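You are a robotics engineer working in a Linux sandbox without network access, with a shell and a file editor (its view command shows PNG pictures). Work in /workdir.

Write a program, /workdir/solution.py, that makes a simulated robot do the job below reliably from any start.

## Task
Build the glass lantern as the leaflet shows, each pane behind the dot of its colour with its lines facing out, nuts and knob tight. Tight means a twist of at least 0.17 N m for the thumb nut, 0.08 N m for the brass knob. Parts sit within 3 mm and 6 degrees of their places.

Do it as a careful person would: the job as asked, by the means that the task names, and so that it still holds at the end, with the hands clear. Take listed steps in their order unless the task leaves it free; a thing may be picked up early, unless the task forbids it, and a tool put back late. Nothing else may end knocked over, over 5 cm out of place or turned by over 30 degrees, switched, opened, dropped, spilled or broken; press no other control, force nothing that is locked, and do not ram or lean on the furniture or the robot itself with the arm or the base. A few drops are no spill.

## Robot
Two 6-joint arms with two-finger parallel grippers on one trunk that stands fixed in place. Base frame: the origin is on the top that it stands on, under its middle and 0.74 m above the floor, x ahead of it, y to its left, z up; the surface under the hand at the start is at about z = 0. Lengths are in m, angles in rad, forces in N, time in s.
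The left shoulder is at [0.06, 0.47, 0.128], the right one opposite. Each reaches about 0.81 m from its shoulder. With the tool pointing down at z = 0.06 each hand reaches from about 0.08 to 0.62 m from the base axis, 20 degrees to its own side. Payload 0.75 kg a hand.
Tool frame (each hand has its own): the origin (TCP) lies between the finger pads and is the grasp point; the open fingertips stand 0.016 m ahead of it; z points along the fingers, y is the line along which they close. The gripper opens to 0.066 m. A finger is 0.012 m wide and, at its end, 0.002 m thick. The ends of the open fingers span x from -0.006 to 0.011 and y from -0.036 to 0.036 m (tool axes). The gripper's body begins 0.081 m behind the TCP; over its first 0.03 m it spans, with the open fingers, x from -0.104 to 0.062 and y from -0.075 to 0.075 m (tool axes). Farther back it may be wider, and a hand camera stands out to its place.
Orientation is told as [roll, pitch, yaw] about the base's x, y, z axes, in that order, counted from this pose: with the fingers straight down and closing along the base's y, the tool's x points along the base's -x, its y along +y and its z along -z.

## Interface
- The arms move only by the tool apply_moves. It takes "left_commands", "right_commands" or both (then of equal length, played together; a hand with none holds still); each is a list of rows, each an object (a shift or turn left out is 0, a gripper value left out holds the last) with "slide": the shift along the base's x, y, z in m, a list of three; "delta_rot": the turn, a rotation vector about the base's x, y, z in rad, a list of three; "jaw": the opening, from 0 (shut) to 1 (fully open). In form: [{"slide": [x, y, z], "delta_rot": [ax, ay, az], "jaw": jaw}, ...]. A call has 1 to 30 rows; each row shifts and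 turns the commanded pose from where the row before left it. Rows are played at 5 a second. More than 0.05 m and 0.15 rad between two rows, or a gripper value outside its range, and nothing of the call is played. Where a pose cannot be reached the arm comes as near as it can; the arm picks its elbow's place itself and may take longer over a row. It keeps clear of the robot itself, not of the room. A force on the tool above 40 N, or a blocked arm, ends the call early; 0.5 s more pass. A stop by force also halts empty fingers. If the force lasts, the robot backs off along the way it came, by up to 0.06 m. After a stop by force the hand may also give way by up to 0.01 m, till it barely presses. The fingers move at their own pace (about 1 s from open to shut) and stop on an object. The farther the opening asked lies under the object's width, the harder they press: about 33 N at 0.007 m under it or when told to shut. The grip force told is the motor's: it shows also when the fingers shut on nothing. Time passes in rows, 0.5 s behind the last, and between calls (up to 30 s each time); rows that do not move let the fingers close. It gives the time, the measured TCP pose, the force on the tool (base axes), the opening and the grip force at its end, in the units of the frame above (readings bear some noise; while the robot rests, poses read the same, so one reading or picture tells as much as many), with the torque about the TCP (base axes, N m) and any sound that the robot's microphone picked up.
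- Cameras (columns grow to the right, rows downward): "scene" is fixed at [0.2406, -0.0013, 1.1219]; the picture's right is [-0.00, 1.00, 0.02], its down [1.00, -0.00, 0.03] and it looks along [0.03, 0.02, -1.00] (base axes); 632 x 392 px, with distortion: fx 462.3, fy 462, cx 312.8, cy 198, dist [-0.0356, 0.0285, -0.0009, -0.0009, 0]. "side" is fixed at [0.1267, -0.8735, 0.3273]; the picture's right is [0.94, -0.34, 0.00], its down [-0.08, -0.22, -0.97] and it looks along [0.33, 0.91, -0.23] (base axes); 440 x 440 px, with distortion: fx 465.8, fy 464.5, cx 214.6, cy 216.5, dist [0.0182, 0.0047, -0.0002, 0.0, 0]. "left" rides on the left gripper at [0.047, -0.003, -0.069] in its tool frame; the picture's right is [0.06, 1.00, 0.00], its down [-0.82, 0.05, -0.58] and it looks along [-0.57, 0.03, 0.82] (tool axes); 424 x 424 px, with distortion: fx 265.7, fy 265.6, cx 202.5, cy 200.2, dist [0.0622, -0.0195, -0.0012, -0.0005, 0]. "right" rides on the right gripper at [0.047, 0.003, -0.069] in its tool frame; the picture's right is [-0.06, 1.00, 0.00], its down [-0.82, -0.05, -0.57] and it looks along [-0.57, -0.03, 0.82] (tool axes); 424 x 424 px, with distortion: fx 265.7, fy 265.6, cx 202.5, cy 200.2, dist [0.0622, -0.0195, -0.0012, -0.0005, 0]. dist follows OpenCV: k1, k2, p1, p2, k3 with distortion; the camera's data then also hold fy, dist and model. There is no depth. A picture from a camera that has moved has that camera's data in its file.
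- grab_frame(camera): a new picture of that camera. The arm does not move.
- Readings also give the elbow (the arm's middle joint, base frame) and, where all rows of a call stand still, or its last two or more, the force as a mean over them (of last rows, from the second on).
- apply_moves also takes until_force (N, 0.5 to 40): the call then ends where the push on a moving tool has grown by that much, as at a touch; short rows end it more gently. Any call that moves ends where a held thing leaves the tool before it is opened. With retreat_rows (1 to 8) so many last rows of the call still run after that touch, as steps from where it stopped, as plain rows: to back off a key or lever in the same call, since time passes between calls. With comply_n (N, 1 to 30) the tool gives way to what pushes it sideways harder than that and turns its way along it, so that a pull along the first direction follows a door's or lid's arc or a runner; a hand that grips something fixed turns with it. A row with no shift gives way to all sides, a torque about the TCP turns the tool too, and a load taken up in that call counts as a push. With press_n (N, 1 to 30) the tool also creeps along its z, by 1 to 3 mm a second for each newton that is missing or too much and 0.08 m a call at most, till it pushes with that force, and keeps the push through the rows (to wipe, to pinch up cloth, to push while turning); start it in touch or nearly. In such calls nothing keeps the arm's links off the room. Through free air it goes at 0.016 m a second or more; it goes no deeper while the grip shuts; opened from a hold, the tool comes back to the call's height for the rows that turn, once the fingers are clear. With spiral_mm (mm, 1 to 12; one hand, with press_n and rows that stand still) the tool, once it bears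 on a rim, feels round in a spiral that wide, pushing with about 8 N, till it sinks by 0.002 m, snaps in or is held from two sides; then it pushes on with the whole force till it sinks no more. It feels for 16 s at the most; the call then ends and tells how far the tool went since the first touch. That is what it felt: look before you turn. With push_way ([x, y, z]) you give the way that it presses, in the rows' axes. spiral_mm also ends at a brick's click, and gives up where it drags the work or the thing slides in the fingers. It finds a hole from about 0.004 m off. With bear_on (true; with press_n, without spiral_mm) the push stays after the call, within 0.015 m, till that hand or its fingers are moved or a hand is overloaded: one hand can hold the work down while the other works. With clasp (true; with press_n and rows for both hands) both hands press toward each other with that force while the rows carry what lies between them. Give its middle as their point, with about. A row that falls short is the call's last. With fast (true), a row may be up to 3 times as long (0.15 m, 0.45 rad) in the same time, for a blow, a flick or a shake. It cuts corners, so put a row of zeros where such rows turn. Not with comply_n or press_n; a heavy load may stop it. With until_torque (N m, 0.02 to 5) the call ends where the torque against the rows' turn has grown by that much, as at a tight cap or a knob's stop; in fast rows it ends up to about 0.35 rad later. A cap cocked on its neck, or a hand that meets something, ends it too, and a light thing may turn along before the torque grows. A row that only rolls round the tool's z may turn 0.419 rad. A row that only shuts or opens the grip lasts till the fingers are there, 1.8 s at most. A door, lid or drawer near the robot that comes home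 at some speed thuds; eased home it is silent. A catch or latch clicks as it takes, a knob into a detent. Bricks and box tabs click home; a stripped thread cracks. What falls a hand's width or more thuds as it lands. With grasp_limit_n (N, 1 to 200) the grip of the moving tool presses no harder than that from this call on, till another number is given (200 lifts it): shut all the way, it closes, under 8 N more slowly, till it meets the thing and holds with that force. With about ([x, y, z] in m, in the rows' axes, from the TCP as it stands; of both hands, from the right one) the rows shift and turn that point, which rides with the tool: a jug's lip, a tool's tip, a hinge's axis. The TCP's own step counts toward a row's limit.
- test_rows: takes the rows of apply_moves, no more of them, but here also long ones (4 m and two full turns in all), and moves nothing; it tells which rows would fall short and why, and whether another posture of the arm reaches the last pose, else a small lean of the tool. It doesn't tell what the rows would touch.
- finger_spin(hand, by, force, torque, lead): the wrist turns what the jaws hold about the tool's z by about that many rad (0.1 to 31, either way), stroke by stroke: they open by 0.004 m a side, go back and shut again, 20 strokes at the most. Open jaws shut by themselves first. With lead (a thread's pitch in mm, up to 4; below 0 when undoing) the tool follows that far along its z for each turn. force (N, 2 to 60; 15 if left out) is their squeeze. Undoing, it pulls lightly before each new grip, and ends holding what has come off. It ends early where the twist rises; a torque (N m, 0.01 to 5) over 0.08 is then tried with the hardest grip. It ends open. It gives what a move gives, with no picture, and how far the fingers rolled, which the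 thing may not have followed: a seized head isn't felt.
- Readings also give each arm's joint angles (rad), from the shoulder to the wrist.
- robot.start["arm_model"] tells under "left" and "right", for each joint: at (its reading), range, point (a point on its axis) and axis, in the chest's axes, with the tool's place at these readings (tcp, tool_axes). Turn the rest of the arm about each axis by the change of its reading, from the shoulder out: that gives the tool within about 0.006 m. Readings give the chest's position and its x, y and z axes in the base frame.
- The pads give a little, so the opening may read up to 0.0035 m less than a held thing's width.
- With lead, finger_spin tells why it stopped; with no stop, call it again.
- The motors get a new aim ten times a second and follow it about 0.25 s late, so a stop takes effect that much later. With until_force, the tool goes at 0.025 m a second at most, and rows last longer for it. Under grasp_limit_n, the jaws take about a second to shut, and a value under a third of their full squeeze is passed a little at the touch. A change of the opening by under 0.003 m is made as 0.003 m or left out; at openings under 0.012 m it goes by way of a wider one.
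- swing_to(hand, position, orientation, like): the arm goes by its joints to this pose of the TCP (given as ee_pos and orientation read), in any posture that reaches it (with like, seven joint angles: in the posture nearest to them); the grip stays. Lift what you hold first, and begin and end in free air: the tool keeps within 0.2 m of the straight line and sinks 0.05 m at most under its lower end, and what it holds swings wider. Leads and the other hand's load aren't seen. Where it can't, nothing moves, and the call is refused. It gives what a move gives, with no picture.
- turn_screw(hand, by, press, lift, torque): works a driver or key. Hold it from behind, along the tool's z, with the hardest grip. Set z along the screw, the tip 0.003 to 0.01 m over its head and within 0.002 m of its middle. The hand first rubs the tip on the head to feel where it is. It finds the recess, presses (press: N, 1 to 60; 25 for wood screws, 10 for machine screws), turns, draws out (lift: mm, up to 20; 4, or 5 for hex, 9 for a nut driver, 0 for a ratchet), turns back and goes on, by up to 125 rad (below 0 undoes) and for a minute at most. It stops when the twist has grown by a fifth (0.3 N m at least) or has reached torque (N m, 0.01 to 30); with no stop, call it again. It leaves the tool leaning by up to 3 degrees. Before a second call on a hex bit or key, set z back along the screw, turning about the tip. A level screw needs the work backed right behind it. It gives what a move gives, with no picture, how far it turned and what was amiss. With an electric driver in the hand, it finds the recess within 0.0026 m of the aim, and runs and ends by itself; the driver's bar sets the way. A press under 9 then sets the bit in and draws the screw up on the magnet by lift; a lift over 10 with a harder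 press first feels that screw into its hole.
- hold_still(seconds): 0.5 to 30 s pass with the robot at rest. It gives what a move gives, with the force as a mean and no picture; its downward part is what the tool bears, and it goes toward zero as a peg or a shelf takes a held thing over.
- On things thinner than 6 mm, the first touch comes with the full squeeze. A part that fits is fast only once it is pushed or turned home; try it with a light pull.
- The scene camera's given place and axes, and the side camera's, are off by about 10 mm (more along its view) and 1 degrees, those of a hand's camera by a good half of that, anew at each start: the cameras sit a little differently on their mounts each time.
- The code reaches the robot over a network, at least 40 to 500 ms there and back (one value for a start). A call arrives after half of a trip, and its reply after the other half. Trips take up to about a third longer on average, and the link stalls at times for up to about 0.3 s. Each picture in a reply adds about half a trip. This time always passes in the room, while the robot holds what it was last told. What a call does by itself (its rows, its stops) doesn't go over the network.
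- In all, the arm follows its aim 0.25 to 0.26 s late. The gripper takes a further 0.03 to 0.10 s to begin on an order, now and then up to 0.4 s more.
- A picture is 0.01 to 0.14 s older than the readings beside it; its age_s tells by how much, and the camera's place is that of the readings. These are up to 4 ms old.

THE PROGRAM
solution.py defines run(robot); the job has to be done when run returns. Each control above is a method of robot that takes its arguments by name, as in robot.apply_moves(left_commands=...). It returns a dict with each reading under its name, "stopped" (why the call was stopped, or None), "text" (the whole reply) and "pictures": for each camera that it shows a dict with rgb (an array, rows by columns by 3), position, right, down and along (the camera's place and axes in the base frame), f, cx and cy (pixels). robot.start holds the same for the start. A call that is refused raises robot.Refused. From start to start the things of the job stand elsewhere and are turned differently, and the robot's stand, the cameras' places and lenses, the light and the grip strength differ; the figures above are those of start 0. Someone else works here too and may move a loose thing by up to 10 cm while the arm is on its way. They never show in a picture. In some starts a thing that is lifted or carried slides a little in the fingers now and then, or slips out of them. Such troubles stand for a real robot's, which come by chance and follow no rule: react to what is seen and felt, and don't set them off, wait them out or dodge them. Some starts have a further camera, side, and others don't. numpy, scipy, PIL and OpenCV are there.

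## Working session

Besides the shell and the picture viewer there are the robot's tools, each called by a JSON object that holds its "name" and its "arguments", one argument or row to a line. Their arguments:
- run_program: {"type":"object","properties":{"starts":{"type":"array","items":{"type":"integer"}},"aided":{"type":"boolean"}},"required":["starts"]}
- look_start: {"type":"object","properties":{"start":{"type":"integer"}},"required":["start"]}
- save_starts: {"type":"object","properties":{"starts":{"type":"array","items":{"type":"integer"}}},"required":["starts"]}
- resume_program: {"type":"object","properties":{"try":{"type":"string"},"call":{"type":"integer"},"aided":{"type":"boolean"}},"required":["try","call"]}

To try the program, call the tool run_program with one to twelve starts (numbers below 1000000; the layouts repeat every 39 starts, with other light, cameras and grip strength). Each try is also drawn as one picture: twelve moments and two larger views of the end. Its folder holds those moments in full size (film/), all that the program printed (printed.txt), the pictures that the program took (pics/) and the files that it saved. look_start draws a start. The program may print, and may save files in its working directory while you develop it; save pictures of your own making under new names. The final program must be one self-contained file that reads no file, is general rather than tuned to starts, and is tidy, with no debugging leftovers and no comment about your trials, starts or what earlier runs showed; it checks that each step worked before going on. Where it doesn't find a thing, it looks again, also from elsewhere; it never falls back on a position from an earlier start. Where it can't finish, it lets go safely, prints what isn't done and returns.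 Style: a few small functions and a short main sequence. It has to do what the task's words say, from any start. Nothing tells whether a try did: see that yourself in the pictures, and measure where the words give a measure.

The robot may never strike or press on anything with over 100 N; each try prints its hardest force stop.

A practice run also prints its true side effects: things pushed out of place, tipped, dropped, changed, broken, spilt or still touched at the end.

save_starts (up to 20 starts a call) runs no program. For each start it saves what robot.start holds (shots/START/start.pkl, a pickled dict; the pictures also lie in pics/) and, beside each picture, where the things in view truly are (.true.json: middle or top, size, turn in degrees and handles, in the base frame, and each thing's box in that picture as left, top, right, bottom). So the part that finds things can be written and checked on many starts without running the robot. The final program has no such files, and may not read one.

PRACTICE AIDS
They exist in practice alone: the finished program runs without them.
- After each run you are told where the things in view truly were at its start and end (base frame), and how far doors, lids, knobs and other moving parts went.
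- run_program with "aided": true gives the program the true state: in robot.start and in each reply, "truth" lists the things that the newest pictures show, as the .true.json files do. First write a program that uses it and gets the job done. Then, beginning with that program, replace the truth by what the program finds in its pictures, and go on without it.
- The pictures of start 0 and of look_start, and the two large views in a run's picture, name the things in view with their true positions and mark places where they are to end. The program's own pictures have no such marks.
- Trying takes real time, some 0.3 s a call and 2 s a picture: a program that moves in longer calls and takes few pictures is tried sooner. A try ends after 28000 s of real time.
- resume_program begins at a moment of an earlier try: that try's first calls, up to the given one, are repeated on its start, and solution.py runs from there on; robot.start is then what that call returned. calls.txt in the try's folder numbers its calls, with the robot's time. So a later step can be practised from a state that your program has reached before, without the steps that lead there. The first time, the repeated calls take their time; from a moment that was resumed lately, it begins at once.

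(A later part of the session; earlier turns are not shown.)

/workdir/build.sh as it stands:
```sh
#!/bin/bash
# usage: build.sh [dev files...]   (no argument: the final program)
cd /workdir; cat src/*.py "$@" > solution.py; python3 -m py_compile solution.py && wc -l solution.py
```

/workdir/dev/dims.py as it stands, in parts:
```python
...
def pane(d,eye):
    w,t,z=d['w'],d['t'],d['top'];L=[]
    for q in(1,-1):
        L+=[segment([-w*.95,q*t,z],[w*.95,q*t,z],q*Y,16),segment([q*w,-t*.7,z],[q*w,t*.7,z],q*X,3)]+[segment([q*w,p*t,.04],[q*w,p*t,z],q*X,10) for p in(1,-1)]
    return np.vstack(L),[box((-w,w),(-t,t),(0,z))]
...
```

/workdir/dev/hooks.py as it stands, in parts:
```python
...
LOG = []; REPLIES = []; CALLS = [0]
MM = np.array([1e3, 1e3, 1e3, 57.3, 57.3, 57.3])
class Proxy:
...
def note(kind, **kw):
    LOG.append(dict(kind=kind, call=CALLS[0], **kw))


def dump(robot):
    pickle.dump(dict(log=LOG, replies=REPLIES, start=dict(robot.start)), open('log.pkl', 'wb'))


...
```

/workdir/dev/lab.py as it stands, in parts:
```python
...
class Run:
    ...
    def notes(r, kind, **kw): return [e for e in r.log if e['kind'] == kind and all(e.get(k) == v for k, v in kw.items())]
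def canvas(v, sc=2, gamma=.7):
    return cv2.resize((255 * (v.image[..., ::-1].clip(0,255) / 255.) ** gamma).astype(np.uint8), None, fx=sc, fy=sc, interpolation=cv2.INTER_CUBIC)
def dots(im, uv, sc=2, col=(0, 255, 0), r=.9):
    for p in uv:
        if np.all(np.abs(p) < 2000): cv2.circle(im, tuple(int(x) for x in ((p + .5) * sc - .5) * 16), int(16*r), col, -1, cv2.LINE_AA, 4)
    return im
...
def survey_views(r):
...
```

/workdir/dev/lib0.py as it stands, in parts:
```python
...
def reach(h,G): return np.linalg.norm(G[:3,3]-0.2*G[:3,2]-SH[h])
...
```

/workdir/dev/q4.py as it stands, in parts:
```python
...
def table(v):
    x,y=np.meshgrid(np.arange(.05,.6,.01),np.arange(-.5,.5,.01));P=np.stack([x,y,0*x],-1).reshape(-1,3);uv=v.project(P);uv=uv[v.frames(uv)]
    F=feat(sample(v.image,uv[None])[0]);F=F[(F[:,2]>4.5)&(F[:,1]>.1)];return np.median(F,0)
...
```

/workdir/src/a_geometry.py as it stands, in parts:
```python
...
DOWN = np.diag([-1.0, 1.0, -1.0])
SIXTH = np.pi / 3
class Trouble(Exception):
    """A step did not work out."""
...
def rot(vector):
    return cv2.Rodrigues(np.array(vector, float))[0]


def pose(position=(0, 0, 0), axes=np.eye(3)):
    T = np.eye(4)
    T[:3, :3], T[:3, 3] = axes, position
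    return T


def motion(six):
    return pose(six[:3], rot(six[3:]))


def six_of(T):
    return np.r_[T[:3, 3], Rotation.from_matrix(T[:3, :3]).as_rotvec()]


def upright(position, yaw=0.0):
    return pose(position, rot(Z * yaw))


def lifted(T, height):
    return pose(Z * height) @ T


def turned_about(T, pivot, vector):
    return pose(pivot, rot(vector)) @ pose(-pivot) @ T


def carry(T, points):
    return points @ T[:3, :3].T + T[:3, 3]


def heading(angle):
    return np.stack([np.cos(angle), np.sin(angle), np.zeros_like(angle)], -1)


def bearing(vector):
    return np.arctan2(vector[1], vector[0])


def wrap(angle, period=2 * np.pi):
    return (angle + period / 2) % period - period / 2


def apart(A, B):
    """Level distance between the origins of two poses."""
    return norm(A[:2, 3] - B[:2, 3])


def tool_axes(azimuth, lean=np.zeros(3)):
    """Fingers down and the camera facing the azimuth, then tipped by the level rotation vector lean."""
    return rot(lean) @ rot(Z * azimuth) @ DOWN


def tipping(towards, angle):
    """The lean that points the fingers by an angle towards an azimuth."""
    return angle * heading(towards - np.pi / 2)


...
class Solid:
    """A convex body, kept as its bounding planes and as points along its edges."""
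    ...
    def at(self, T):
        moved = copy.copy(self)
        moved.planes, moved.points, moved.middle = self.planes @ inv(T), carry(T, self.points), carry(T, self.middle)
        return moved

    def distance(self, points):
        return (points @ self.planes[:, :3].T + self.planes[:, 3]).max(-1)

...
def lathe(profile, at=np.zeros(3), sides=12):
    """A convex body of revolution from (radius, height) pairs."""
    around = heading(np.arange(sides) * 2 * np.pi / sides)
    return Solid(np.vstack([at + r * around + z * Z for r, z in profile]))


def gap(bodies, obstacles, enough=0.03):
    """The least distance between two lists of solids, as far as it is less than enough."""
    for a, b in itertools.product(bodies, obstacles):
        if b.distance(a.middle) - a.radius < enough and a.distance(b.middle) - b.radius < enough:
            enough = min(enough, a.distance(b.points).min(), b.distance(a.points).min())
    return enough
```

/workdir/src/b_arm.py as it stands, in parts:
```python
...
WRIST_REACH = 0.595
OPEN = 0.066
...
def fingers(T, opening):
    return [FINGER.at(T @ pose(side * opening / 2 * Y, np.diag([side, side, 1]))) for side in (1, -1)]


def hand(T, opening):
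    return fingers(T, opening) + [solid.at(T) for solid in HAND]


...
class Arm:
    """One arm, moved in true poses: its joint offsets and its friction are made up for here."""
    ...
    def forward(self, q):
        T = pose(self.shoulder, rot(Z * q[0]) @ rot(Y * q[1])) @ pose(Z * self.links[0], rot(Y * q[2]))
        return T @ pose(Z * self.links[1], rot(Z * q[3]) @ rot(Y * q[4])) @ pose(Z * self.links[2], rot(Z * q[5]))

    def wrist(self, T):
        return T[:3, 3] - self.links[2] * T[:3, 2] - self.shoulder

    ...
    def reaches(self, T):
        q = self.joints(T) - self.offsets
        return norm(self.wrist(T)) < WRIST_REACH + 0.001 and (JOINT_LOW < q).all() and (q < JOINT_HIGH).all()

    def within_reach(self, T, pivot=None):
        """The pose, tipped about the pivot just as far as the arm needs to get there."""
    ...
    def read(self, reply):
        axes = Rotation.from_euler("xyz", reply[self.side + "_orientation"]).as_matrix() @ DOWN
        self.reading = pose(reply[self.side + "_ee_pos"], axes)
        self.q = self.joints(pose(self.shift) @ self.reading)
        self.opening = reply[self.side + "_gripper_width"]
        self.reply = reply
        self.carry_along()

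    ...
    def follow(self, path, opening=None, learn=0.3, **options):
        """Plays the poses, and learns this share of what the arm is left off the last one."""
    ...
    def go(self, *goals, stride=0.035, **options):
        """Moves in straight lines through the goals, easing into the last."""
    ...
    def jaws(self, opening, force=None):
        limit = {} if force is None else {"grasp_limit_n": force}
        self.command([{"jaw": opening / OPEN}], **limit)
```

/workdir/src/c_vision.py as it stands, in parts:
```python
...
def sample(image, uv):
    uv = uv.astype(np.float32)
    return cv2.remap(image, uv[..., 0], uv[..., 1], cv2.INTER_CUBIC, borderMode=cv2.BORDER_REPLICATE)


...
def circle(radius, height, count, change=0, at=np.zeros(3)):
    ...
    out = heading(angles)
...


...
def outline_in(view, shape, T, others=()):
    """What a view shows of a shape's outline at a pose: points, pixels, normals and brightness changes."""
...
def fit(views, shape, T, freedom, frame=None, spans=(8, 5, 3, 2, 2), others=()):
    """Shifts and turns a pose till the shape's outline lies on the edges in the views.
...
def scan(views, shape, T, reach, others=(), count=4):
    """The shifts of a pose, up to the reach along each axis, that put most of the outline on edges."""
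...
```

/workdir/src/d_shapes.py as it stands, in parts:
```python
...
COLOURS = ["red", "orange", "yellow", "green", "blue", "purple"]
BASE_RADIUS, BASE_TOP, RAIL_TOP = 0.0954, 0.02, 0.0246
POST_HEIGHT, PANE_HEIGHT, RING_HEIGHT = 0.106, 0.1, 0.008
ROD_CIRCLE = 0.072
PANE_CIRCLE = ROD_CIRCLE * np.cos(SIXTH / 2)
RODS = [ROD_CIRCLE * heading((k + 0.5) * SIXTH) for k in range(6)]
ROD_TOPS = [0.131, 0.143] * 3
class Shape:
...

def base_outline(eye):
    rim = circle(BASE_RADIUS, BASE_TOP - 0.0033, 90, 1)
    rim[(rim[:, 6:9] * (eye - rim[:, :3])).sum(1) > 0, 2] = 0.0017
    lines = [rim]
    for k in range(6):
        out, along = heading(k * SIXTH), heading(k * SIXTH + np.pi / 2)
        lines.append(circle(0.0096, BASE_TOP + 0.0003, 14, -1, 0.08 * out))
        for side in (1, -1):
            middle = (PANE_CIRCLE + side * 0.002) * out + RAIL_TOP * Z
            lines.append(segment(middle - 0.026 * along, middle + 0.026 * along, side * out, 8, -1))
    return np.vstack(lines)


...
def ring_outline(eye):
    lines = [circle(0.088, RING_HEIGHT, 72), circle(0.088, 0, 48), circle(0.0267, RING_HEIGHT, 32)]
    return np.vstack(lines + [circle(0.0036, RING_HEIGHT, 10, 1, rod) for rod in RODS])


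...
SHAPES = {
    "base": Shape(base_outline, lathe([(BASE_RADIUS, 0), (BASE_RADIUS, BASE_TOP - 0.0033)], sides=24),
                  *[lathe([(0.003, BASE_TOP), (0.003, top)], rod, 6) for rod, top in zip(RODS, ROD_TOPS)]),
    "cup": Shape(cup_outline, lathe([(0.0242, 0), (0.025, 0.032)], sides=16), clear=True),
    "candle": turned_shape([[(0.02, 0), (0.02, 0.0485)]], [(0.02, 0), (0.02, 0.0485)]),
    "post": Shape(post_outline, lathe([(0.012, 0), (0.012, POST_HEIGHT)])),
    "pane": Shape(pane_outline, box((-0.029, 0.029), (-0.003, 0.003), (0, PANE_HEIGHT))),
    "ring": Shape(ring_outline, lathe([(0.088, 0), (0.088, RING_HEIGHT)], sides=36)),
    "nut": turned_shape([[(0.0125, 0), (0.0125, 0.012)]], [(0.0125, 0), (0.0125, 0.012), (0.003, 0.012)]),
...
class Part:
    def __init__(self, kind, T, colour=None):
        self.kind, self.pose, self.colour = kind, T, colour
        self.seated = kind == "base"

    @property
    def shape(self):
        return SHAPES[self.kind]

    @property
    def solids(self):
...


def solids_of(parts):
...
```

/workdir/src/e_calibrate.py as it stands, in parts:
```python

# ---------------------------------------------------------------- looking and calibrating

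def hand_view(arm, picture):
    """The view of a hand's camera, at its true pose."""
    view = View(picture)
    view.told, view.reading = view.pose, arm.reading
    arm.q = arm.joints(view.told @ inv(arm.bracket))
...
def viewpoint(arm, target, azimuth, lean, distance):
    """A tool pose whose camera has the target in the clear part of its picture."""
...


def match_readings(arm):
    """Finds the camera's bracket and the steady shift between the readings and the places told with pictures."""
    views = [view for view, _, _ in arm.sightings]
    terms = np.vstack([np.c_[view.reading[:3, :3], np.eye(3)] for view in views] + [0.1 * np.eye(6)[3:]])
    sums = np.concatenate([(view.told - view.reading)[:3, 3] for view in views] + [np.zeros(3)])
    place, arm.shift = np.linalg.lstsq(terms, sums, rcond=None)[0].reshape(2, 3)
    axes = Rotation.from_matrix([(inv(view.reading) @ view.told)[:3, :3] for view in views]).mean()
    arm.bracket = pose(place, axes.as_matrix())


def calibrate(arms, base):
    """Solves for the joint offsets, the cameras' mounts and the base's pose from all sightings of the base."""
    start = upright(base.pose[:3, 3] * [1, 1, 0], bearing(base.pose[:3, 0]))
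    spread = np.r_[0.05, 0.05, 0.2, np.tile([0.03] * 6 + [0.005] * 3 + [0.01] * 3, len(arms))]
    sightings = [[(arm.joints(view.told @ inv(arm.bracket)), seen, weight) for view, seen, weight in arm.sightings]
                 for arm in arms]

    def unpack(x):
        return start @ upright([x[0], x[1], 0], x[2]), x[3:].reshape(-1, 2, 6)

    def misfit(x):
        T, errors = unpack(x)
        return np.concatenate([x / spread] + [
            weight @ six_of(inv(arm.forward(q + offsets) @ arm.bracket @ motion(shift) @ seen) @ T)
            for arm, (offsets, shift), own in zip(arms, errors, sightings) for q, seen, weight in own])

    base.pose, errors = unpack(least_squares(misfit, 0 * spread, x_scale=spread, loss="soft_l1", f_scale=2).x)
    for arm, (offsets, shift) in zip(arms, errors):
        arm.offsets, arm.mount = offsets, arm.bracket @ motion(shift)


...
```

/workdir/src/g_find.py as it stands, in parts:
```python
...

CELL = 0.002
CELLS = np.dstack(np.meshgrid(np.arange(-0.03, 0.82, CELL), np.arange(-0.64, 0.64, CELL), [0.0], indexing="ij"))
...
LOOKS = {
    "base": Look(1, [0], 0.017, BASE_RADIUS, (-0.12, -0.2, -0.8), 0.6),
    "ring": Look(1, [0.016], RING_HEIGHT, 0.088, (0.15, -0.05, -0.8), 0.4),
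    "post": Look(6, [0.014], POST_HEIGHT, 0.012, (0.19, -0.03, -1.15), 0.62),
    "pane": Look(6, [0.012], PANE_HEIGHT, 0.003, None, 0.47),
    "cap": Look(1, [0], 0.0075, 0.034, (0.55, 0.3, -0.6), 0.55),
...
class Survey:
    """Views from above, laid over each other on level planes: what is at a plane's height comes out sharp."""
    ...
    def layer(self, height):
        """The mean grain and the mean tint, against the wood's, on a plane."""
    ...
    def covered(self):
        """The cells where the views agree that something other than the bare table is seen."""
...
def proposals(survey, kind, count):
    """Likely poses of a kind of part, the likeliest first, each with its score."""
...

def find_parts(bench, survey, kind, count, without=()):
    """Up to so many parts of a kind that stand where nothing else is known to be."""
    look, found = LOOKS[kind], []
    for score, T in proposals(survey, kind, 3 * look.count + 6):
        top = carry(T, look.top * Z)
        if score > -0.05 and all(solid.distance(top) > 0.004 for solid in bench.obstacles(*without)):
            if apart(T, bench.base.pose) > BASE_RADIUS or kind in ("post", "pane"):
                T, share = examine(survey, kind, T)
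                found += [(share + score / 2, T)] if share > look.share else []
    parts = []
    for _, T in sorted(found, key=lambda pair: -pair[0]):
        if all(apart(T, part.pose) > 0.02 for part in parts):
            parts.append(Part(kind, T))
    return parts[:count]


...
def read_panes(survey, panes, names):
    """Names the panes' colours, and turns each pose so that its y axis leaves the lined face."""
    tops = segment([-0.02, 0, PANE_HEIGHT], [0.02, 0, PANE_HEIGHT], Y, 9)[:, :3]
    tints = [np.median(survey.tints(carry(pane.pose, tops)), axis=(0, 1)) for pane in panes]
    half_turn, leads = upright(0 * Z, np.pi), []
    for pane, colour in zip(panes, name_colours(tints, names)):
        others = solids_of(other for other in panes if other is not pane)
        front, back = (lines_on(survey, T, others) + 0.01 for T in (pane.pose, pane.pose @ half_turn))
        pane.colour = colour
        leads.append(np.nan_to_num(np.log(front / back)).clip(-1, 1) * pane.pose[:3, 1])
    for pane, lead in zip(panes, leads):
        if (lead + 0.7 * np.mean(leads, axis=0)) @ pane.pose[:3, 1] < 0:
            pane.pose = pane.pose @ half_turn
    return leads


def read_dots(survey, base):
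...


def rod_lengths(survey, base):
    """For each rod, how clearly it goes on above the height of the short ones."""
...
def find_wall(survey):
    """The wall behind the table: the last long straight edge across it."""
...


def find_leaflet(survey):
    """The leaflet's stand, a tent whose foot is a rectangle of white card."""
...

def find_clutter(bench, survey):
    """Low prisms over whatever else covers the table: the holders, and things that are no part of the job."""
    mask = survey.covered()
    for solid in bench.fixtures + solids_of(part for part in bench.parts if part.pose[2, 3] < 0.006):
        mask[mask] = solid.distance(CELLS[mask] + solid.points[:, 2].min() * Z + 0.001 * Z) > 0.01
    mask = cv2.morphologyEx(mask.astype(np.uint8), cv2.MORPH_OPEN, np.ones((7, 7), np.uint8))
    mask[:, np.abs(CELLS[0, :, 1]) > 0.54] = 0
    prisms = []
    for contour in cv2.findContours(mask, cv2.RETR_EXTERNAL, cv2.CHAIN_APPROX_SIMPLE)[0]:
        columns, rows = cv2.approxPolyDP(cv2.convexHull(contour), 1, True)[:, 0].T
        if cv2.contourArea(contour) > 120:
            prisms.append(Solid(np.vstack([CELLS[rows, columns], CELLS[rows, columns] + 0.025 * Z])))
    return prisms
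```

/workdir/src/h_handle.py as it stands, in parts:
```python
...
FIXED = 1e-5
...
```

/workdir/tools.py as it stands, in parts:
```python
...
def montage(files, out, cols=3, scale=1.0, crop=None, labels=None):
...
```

View /workdir/tmp/m1.png

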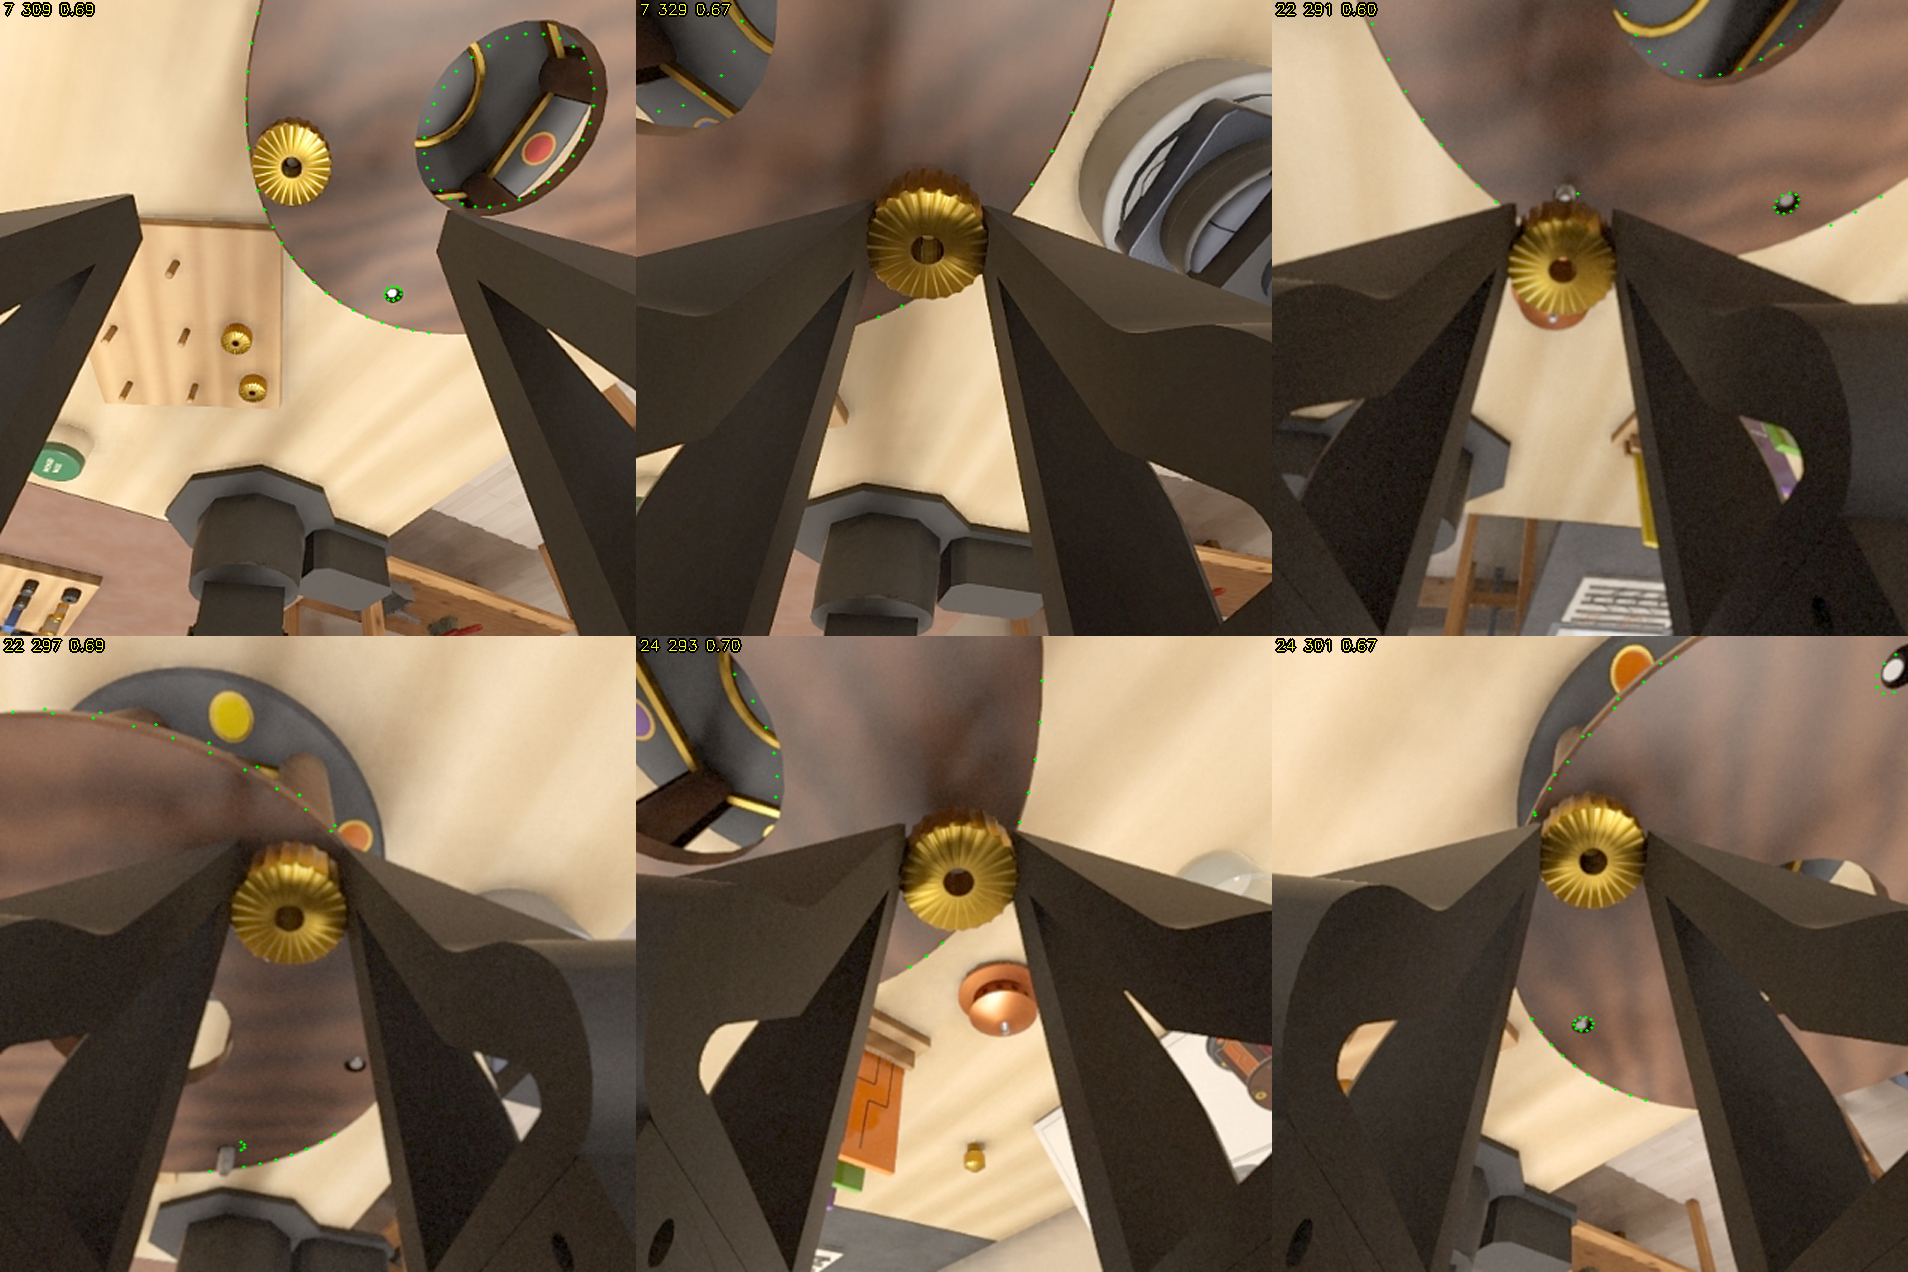

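```bash
cd /workdir && cat > tmp/a.py <<'E'
from dev.lab import *
ims=[];labs=[]
res={}
for n in (7,22,24):
    r=Run('023_start%d'%n)
    for f in r.notes('fit',what='ring'):
        if f['tag'] in ('standing/take','standing/put','te/screw'):
            v=Vw(r,f['view']);o=solids_of([Part(*x) for x in f['parts'] if x[0]=='nut'])
            sh=Shape(lambda eye: np.vstack([circle(0.088, RING_HEIGHT, 240), circle(0.088, 0, 240)]+[circle(0.0036, RING_HEIGHT, 14, 1, rod) for rod in RODS]),lathe([(0.088, 0), (0.088, RING_HEIGHT)], sides=72))
            T,share,_=fit([v],sh,f['T'],[.003]*3+[FIXED,FIXED,.02],others=o)
            eye=carry(inv(T),v.pose[:3,3])
            row=[]
            for name,z,far in (('top',.008,None),('bottom',0.,True)):
                best=[]
                for R in np.arange(.024,.036,.0002):
                    c=circle(R,z,100)
                    if far: c=c[(c[:,6:9]*(eye-c[:,:3])).sum(1)<-.01]
                    _,uv,nn,ch=outline_in(v,Shape(lambda e:c),T,o)
                    if len(uv)<15: continue
                    d=norm(sample(v.image,(uv+nn*.7)[None])[0]-sample(v.image,(uv-nn*.7)[None])[0],axis=1)
                    best.append((np.median(d),R))
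                row.append('%s %.4f (%.0f)'%(name,max(best)[1],max(best)[0]) if best else '-')
            print(n,f['call'],f['tag'],'%.2f'%share,(T[:3,3]*1e3).round(1),row)
            if f['tag']=='standing/take' and len(ims)<4 and f['call']%4<2: ims.append(dots(canvas(v,1.5,.6),outline_in(v,sh,T,o)[1][::3],1.5,r=1.1));labs.append(f['call'])
montage(ims,'tmp/m1.png',2,labels=labs)
E
./py tmp/a.py
```

```text
7 257 standing/take 0.87 [569.4 257.4  14.7] ['top 0.0298 (6)', 'bottom 0.0310 (19)']
7 259 standing/take 0.84 [569.1 258.5  16.2] ['top 0.0296 (12)', 'bottom 0.0302 (23)']
7 261 standing/take 0.81 [569.4 258.8  16.9] ['top 0.0296 (6)', '-']
7 263 standing/take 0.76 [569.7 259.   16.4] ['top 0.0296 (9)', '-']
7 285 standing/put 0.91 [211.2 -26.2 124.4] ['top 0.0296 (12)', 'bottom 0.0304 (31)']
7 297 te/screw 0.86 [210.5 -25.5 124.5] ['top 0.0294 (91)', '-']
7 305 te/screw 0.83 [210.5 -25.3 125.1] ['-', '-']
7 309 te/screw 0.99 [210.3 -24.6 124.4] ['top 0.0304 (60)', 'bottom 0.0302 (40)']
7 321 te/screw 0.90 [212.1 -24.7 124.7] ['top 0.0340 (2)', '-']
7 327 te/screw 0.88 [211.8 -24.8 124.7] ['-', '-']
22 258 standing/take 0.91 [522.1 354.5  13.1] ['top 0.0298 (20)', 'bottom 0.0302 (14)']
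22 260 standing/take 0.82 [522.  354.6  13.7] ['top 0.0296 (18)', 'bottom 0.0298 (18)']
22 262 standing/take 0.83 [521.8 355.   14.2] ['top 0.0294 (7)', '-']
22 280 standing/put 0.82 [190.4  -6.6 123.9] ['top 0.0276 (7)', 'bottom 0.0342 (7)']
22 291 te/screw 0.68 [189.4  -4.5 127. ] ['top 0.0298 (11)', 'bottom 0.0312 (13)']
22 295 te/screw 0.75 [188.6  -4.1 126.2] ['top 0.0302 (11)', 'bottom 0.0316 (10)']
24 256 standing/take 0.92 [606.2 344.8  17.3] ['top 0.0300 (20)', 'bottom 0.0304 (7)']
24 258 standing/take 0.88 [606.6 345.1  17.8] ['top 0.0298 (17)', 'bottom 0.0254 (7)']
24 260 standing/take 0.76 [606.4 345.5  18.1] ['top 0.0302 (16)', '-']
24 262 standing/take 0.77 [606.2 345.3  17.7] ['top 0.0302 (17)', '-']
24 264 standing/take 0.76 [606.4 345.6  17.6] ['top 0.0302 (22)', '-']
24 278 standing/put 0.90 [186.4  17.  123.8] ['top 0.0296 (34)', 'bottom 0.0306 (29)']
24 289 te/screw 0.92 [185.8  17.1 124.1] ['top 0.0294 (28)', 'bottom 0.0298 (9)']
24 299 te/screw 1.00 [186.2  17.3 124. ] ['top 0.0290 (39)', '-']
```

View /workdir/tmp/m1.png

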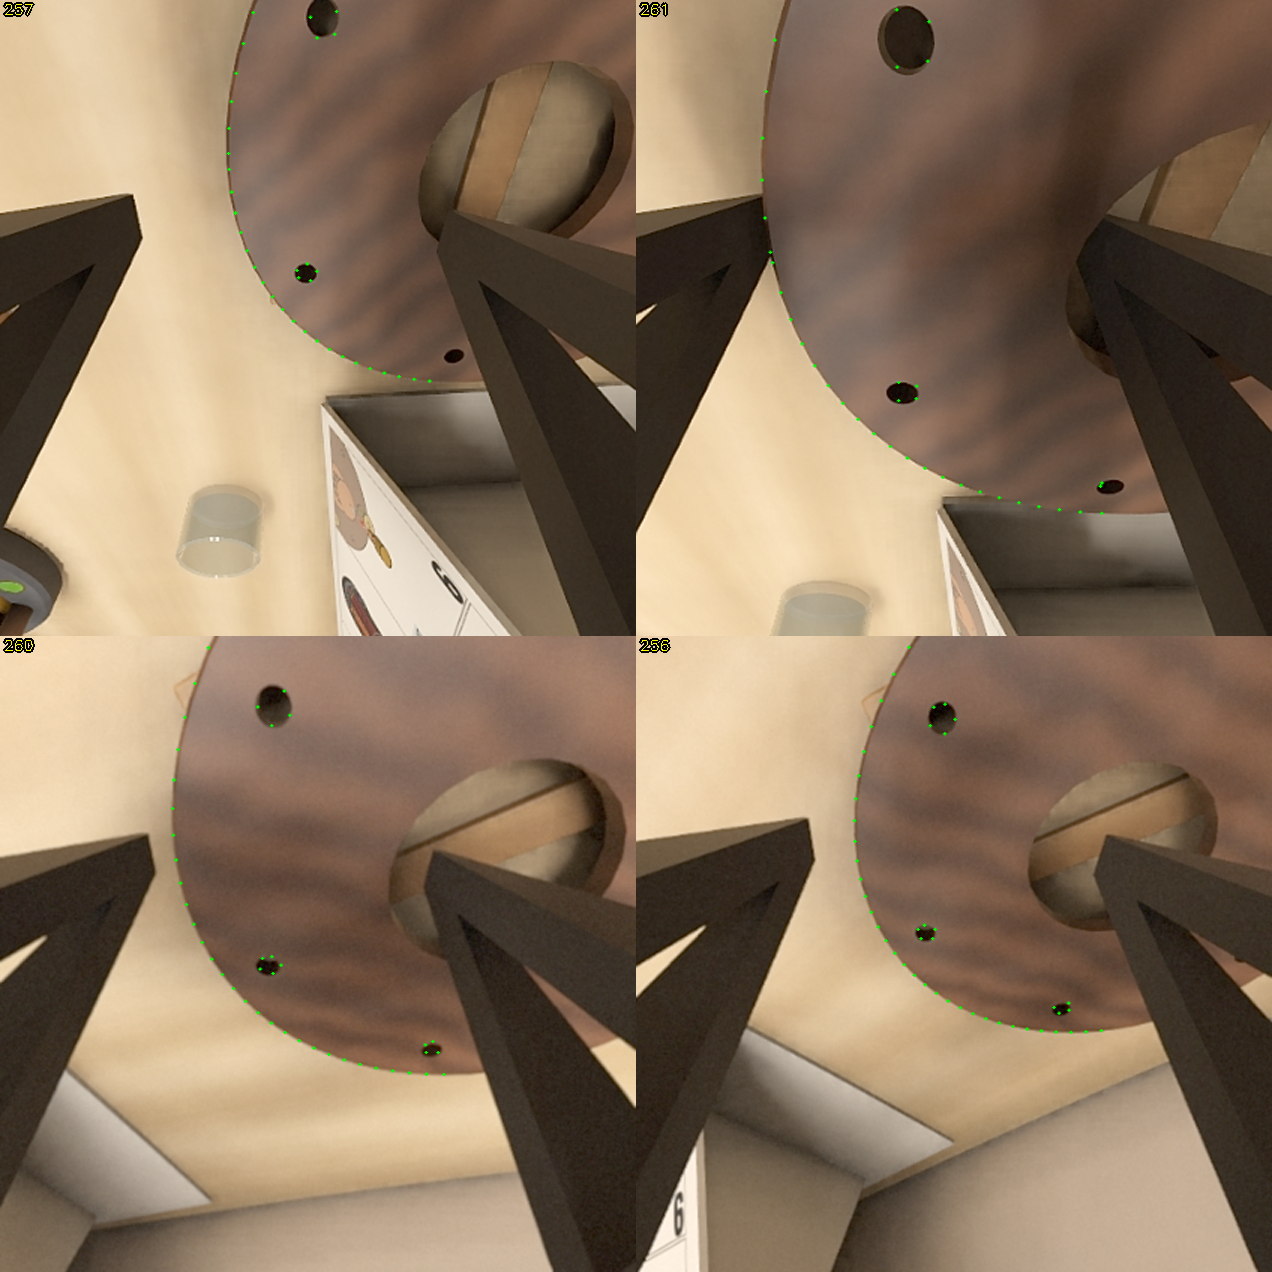

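```bash
cd /workdir && cp -r src src_ctx4 && python3 - <<'E'
import re
def sub(f,a,b):
    s=open(f).read(); assert s.count(a)==1,(f,a,s.count(a)); open(f,'w').write(s.replace(a,b))
f='src/d_shapes.py'
sub(f,'''def base_outline(eye):
    rim = circle(BASE_RADIUS, BASE_TOP - 0.0033, 90, 1)
    rim[(rim[:, 6:9] * (eye - rim[:, :3])).sum(1) > 0, 2] = 0.0017
    lines = [rim]
''','''def rim(radius, near, far, eye, count, change=0):
    """A circle that lies at one height on the eye's side, and at another beyond."""
    line = circle(radius, far, count, change)
    line[line[:, 6:9] @ eye > radius, 2] = near
    return line


def base_outline(eye):
    lines = [rim(BASE_RADIUS, 0.0017, BASE_TOP - 0.0033, eye, 90, 1)]
''')
sub(f,'''    lines = [circle(0.088, RING_HEIGHT, 72), circle(0.088, 0, 48), circle(0.0267, RING_HEIGHT, 32)]
    return np.vstack(lines + [circle(0.0036, RING_HEIGHT, 10, 1, rod) for rod in RODS])''',
'''    lines = [rim(RING_RADIUS, 0.0006, RING_HEIGHT - 0.0006, eye, 160), rim(RING_BORE, RING_HEIGHT, 0, eye, 60)]
    return np.vstack(lines + [circle(0.0036, RING_HEIGHT, 16, 1, rod) for rod in RODS])''')
sub(f,'lathe([(0.088, 0), (0.088, RING_HEIGHT)], sides=36)),','lathe([(RING_RADIUS, 0), (RING_RADIUS, RING_HEIGHT)], sides=36), clear=True),')
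sub(f,'ROD_CIRCLE = 0.072\n','RING_RADIUS, RING_BORE, ROD_CIRCLE = 0.088, 0.03, 0.072\n')
sub(f,'''        self.seated = kind == "base"
''','''        self.seated = kind == "base"

    @property
    def radius(self):
        return norm(self.shape.solids[0].points[:, :2], axis=1).max()
''')
f='src/e_calibrate.py'
s=open(f).read()
s=s[:s.index('def calibrate(')].replace('views = [view for view, _, _ in arm.sightings]','views = [sighting.view for sighting in arm.sightings]')
s=s.replace('''calibrating

''','''calibrating

Sighting = collections.namedtuple("Sighting", "view seen weight place")


''',1)
s+='''def calibrate(arms, places):
    """Solves for the joint offsets, the cameras' mounts and the places where the base has stood."""
    starts = [upright(T[:3, 3] * [1, 1, 0], bearing(T[:3, 0])) for T in places]
    spread = np.r_[np.tile([0.03] * 6 + [0.005] * 3 + [0.01] * 3, 2), np.tile([0.05, 0.05, 0.2], len(places))]
    joints = [[arm.joints(sighting.view.told @ inv(arm.bracket)) for sighting in arm.sightings] for arm in arms]

    def unpack(x):
        return x[:24].reshape(2, 2, 6), [T @ upright([a, b, 0], c) for T, (a, b, c) in zip(starts, x[24:].reshape(-1, 3))]

    def misfit(x):
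        errors, poses = unpack(x)
        return np.concatenate([x / spread] + [
            weight @ six_of(inv(arm.forward(q + offsets) @ arm.bracket @ motion(shift) @ seen) @ poses[place])
            for arm, (offsets, shift), angles in zip(arms, errors, joints)
            for q, (_, seen, weight, place) in zip(angles, arm.sightings)])

    errors, places[:] = unpack(least_squares(misfit, 0 * spread, x_scale=spread, loss="soft_l1", f_scale=2).x)
    for arm, (offsets, shift) in zip(arms, errors):
        arm.offsets, arm.mount = offsets, arm.bracket @ motion(shift)


def record_sighting(arm, view, T, information, place):
    floor = np.diag([2e-4] * 3 + [5e-4] * 3) ** 2
    weight = np.linalg.cholesky(inv(inv(information) + floor)).T
    arm.sightings.append(Sighting(view, inv(view.pose) @ T, weight, place))
    match_readings(arm)
'''
open(f,'w').write(s)
E
cat > src/f_bench.py <<'E'


# ---------------------------------------------------------------- the bench

CELL = 0.002
CELLS = np.dstack(np.meshgrid(np.arange(-0.03, 0.82, CELL), np.arange(-0.64, 0.64, CELL), [0.0], indexing="ij"))
LOW_THINGS = Solid([(x, y, z) for x in (-0.1, 0.9) for y in (-0.9, 0.9) for z in (0, 0.05)])


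class Bench:
    """The arms, and all that is known to stand on the table."""

    def __init__(self, robot):
        self.arms = [Arm(robot, "left"), Arm(robot, "right")]
        self.base = Part("base", pose())
        self.parts, self.places, self.dots = [], [], []
        self.stands = [lathe([(0.046, 0), (0.046, 0.05)]), lathe([(0.022, 0), (0.022, 0.6)])]
        self.stands += [lathe([(0.105, 0), (0.105, 0.1)], arm.shoulder * [1, 1, 0]) for arm in self.arms]
        self.walls = []
        self.clutter = np.ones(CELLS.shape[:2])
        self.surveys = 0
        self.watcher = None

    @property
    def fixtures(self):
        return self.stands + self.walls

    def obstacles(self, *without):
        return self.fixtures + solids_of(part for part in self.parts if part not in without)

    def loose(self, kind):
        return [part for part in self.parts if part.kind == kind and not part.seated]

    def seated(self, kind):
        return [part for part in self.parts if part.kind == kind and part.seated]

    def from_clutter(self, points):
        """How far points on the table are from the holders and from things that are no part of the job."""
        cells = np.moveaxis((points - CELLS[0, 0])[..., :2] / CELL, -1, 0)
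        return ndimage.map_coordinates(self.clutter, cells, order=1, mode="nearest")

    def room(self, points, *without):
        """How far points on the table are from anything at all."""
        distances = [solid.distance(points + Z * 0.007) for solid in self.obstacles(*without)]
        return np.min(distances + [self.from_clutter(points)], axis=0)

    def shift_lantern(self, change):
        for part in self.parts:
            if part.seated:
                part.pose = change @ part.pose


def load_of(arm, T, opening):
    """The hand and what it holds, at a pose."""
    held = [solid.at(T @ arm.grip) for solid in arm.held.shape.solids] if arm.held else []
    return hand(T, opening) + held


def park_pose(arm):
    return pose(arm.shoulder * [1, 1.17, 0] + [0.19, 0, 0.28], tool_axes(0.0))


def route(bench, arm, goal):
    """Corners of a way to the goal that rises, crosses over everything and comes down."""
    obstacles, start, ways = bench.obstacles(arm.held) + [LOW_THINGS], arm.tcp, []
    for pull, height in itertools.product((0, 0.25, 0.5), (0.1, 0.15, 0.19, 0.23, 0.27, 0.31)):
        corners = [arm.within_reach(lifted(T, max(0, height - T[2, 3]))) for T in (start, goal)]
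        if pull:
            middle = arm.line(*corners)
            middle = middle[len(middle) // 2]
            corners.insert(1, pose(pull * (park_pose(arm) - middle)[:3, 3] * [1, 1, 0]) @ middle)
        path = [T for pair in zip(corners, corners[1:]) for T in arm.line(*pair)]
        room = 0.03
        for T in path:
            room = gap(load_of(arm, T, OPEN), obstacles, room) if arm.reaches(T) else -1
            if room < 0:
                break
        ways.append((room, corners))
        if room > 0.022:
            break
    room, corners = max(ways, key=lambda way: round(way[0] / 0.003))
    if room < 0:
        raise Trouble("no free way for the %s arm" % arm.side)
    return corners + [goal] * int(corners[-1][2, 3] > goal[2, 3] + 0.001)


def park(bench, arm):
    if apart(arm.tcp, park_pose(arm)) > 0.05:
        arm.go(*route(bench, arm, park_pose(arm)), opening=None if arm.held else OPEN)


def travel(bench, arm, goal, **options):
    for other in bench.arms:
        if other is not arm:
            park(bench, other)
    arm.go(*route(bench, arm, goal), **options)
E
python3 - <<'E'
def sub(f,a,b):
    s=open(f).read(); assert s.count(a)==1,(f,a,s.count(a)); open(f,'w').write(s.replace(a,b))
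f='/workdir/src/g_find.py'
s=open(f).read()
a=s.index('CELL = 0.002'); b=s.index('Look = ')
s=s[:a]+s[b:]
s=s.replace('RING_HEIGHT, 0.088,','RING_HEIGHT, RING_RADIUS,')
s=s[:s.index('def find_clutter')]+'''def find_clutter(bench, survey):
    """For each cell, the distance to whatever else covers the table: holders, and things that are no part of the job."""
    mask = survey.covered()
    for solid in bench.fixtures + solids_of(part for part in bench.parts if part.pose[2, 3] < 0.006):
        mask[mask] = solid.distance(CELLS[mask] + solid.points[:, 2].min() * Z + 0.001 * Z) > 0.01
    return CELL * ndimage.distance_transform_edt(~ndimage.binary_opening(mask, np.ones((7, 7))))


def survey_poses(arm, round_):
    """Where a hand goes to look over its half of the table; each round looks from somewhat other places."""
    inward = -np.sign(arm.shoulder[1])
    fan = np.array([76, 50, 24, -2]) - 9 * (round_ % 2)
    stations = [(0.42, 0, a) for a in fan] + [(0.2, 0, a) for a in fan[::-1]] + [(0.47, 2.5, a) for a in fan]
    stations += [(0.29, 2.7, a) for a in fan[-1] + np.array([-8, 27, 62])]
    height, swing = 0.29 - 0.01 * (round_ % 2), -0.35 * (round_ % 3)
    return [arm.within_reach(pose(arm.shoulder * [1, 1, 0] + radius * heading(inward * np.radians(angle)) + height * Z,
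                                  tool_axes(inward * (np.radians(angle) + turn + swing))))
            for radius, turn, angle in stations]


def take_stock(bench):
    """Looks over the whole table, and finds anew every part that is not yet in its place."""
    views = []
    for arm in bench.arms:
        for T in survey_poses(arm, bench.surveys):
            if arm.reaches(T) and gap(hand(T, OPEN), bench.fixtures) > 0.02:
                travel(bench, arm, T, opening=OPEN)
                views.append(snap(arm))
    bench.surveys += 1
    read_table(bench, Survey(views))


def read_table(bench, survey):
    bench.walls = [find_wall(survey), find_leaflet(survey)]
    bench.parts = [part for part in bench.parts if part.seated]
    for kind, look in LOOKS.items():
        if len(bench.seated(kind)) < look.count:
            bench.parts += find_parts(bench, survey, kind, look.count - len(bench.seated(kind)))
    if bench.loose("pane"):
        taken = [pane.colour for pane in bench.seated("pane")]
        read_panes(survey, bench.loose("pane"), [colour for colour in COLOURS if colour not in taken])
    bench.clutter = find_clutter(bench, survey)
'''
open(f,'w').write(s)
sub(f,'''def find_parts(bench, survey, kind, count, without=()):''','''def find_parts(bench, survey, kind, count):''')
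sub(f,'''        if score > -0.05 and all(solid.distance(top) > 0.004 for solid in bench.obstacles(*without)):
            if apart(T, bench.base.pose) > BASE_RADIUS or kind in ("post", "pane"):
''','''        if score > -0.05 and all(solid.distance(top) > 0.004 for solid in bench.obstacles()):
            if apart(T, bench.base.pose) > BASE_RADIUS:
''')
sub(f,'''            pane.pose = pane.pose @ half_turn
    return leads
''','''            pane.pose = pane.pose @ half_turn
''')
E
cat > src/h_handle.py <<'E'


# ---------------------------------------------------------------- taking and setting down

Handling = collections.namedtuple("Handling", "width spare height depth force turns play")
HANDLING = {
    "cup": Handling(0.05, 0.006, 0.028, 0.013, 20, 0, 0.001),
    "candle": Handling(0.04, 0.012, 0.044, 0.01, 20, 0, 0.001),
    "post": Handling(0.024, 0.014, 0.1, 0, 26, 1, 0.0008),
    "pane": Handling(0.006, 0.012, 0.096, 0, 26, 1, 0.0005),
    "ring": Handling(0.058, 0.008, 0.014, 0, 33, 6, 0.0008),
    "nut": Handling(0.025, 0.014, 0.008, 0.011, 20, 0, 0.0008),
    "cap": Handling(0.052, 0.014, 0.027, 0.005, 26, 0, 0.0008),
    "knob": Handling(0.025, 0.014, 0.017, 0.007, 20, 0, 0.0008),
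}
Plan = collections.namedtuple("Plan", "cost arm part hold seat")
FIXED = 1e-5


def hold_of(kind, azimuth, lean=0.0):
    """The tool's pose in the frame of a part that it grips across the middle."""
    handling = HANDLING[kind]
    return pose(handling.height * Z, tool_axes(azimuth, tipping(azimuth, lean))) @ pose(-handling.depth * Z)


def holds(kind, straight):
    """The holds by which a part can be taken, each with how awkward it is."""
    if kind == "ring":
        middle = (RING_RADIUS + RING_BORE) / 2
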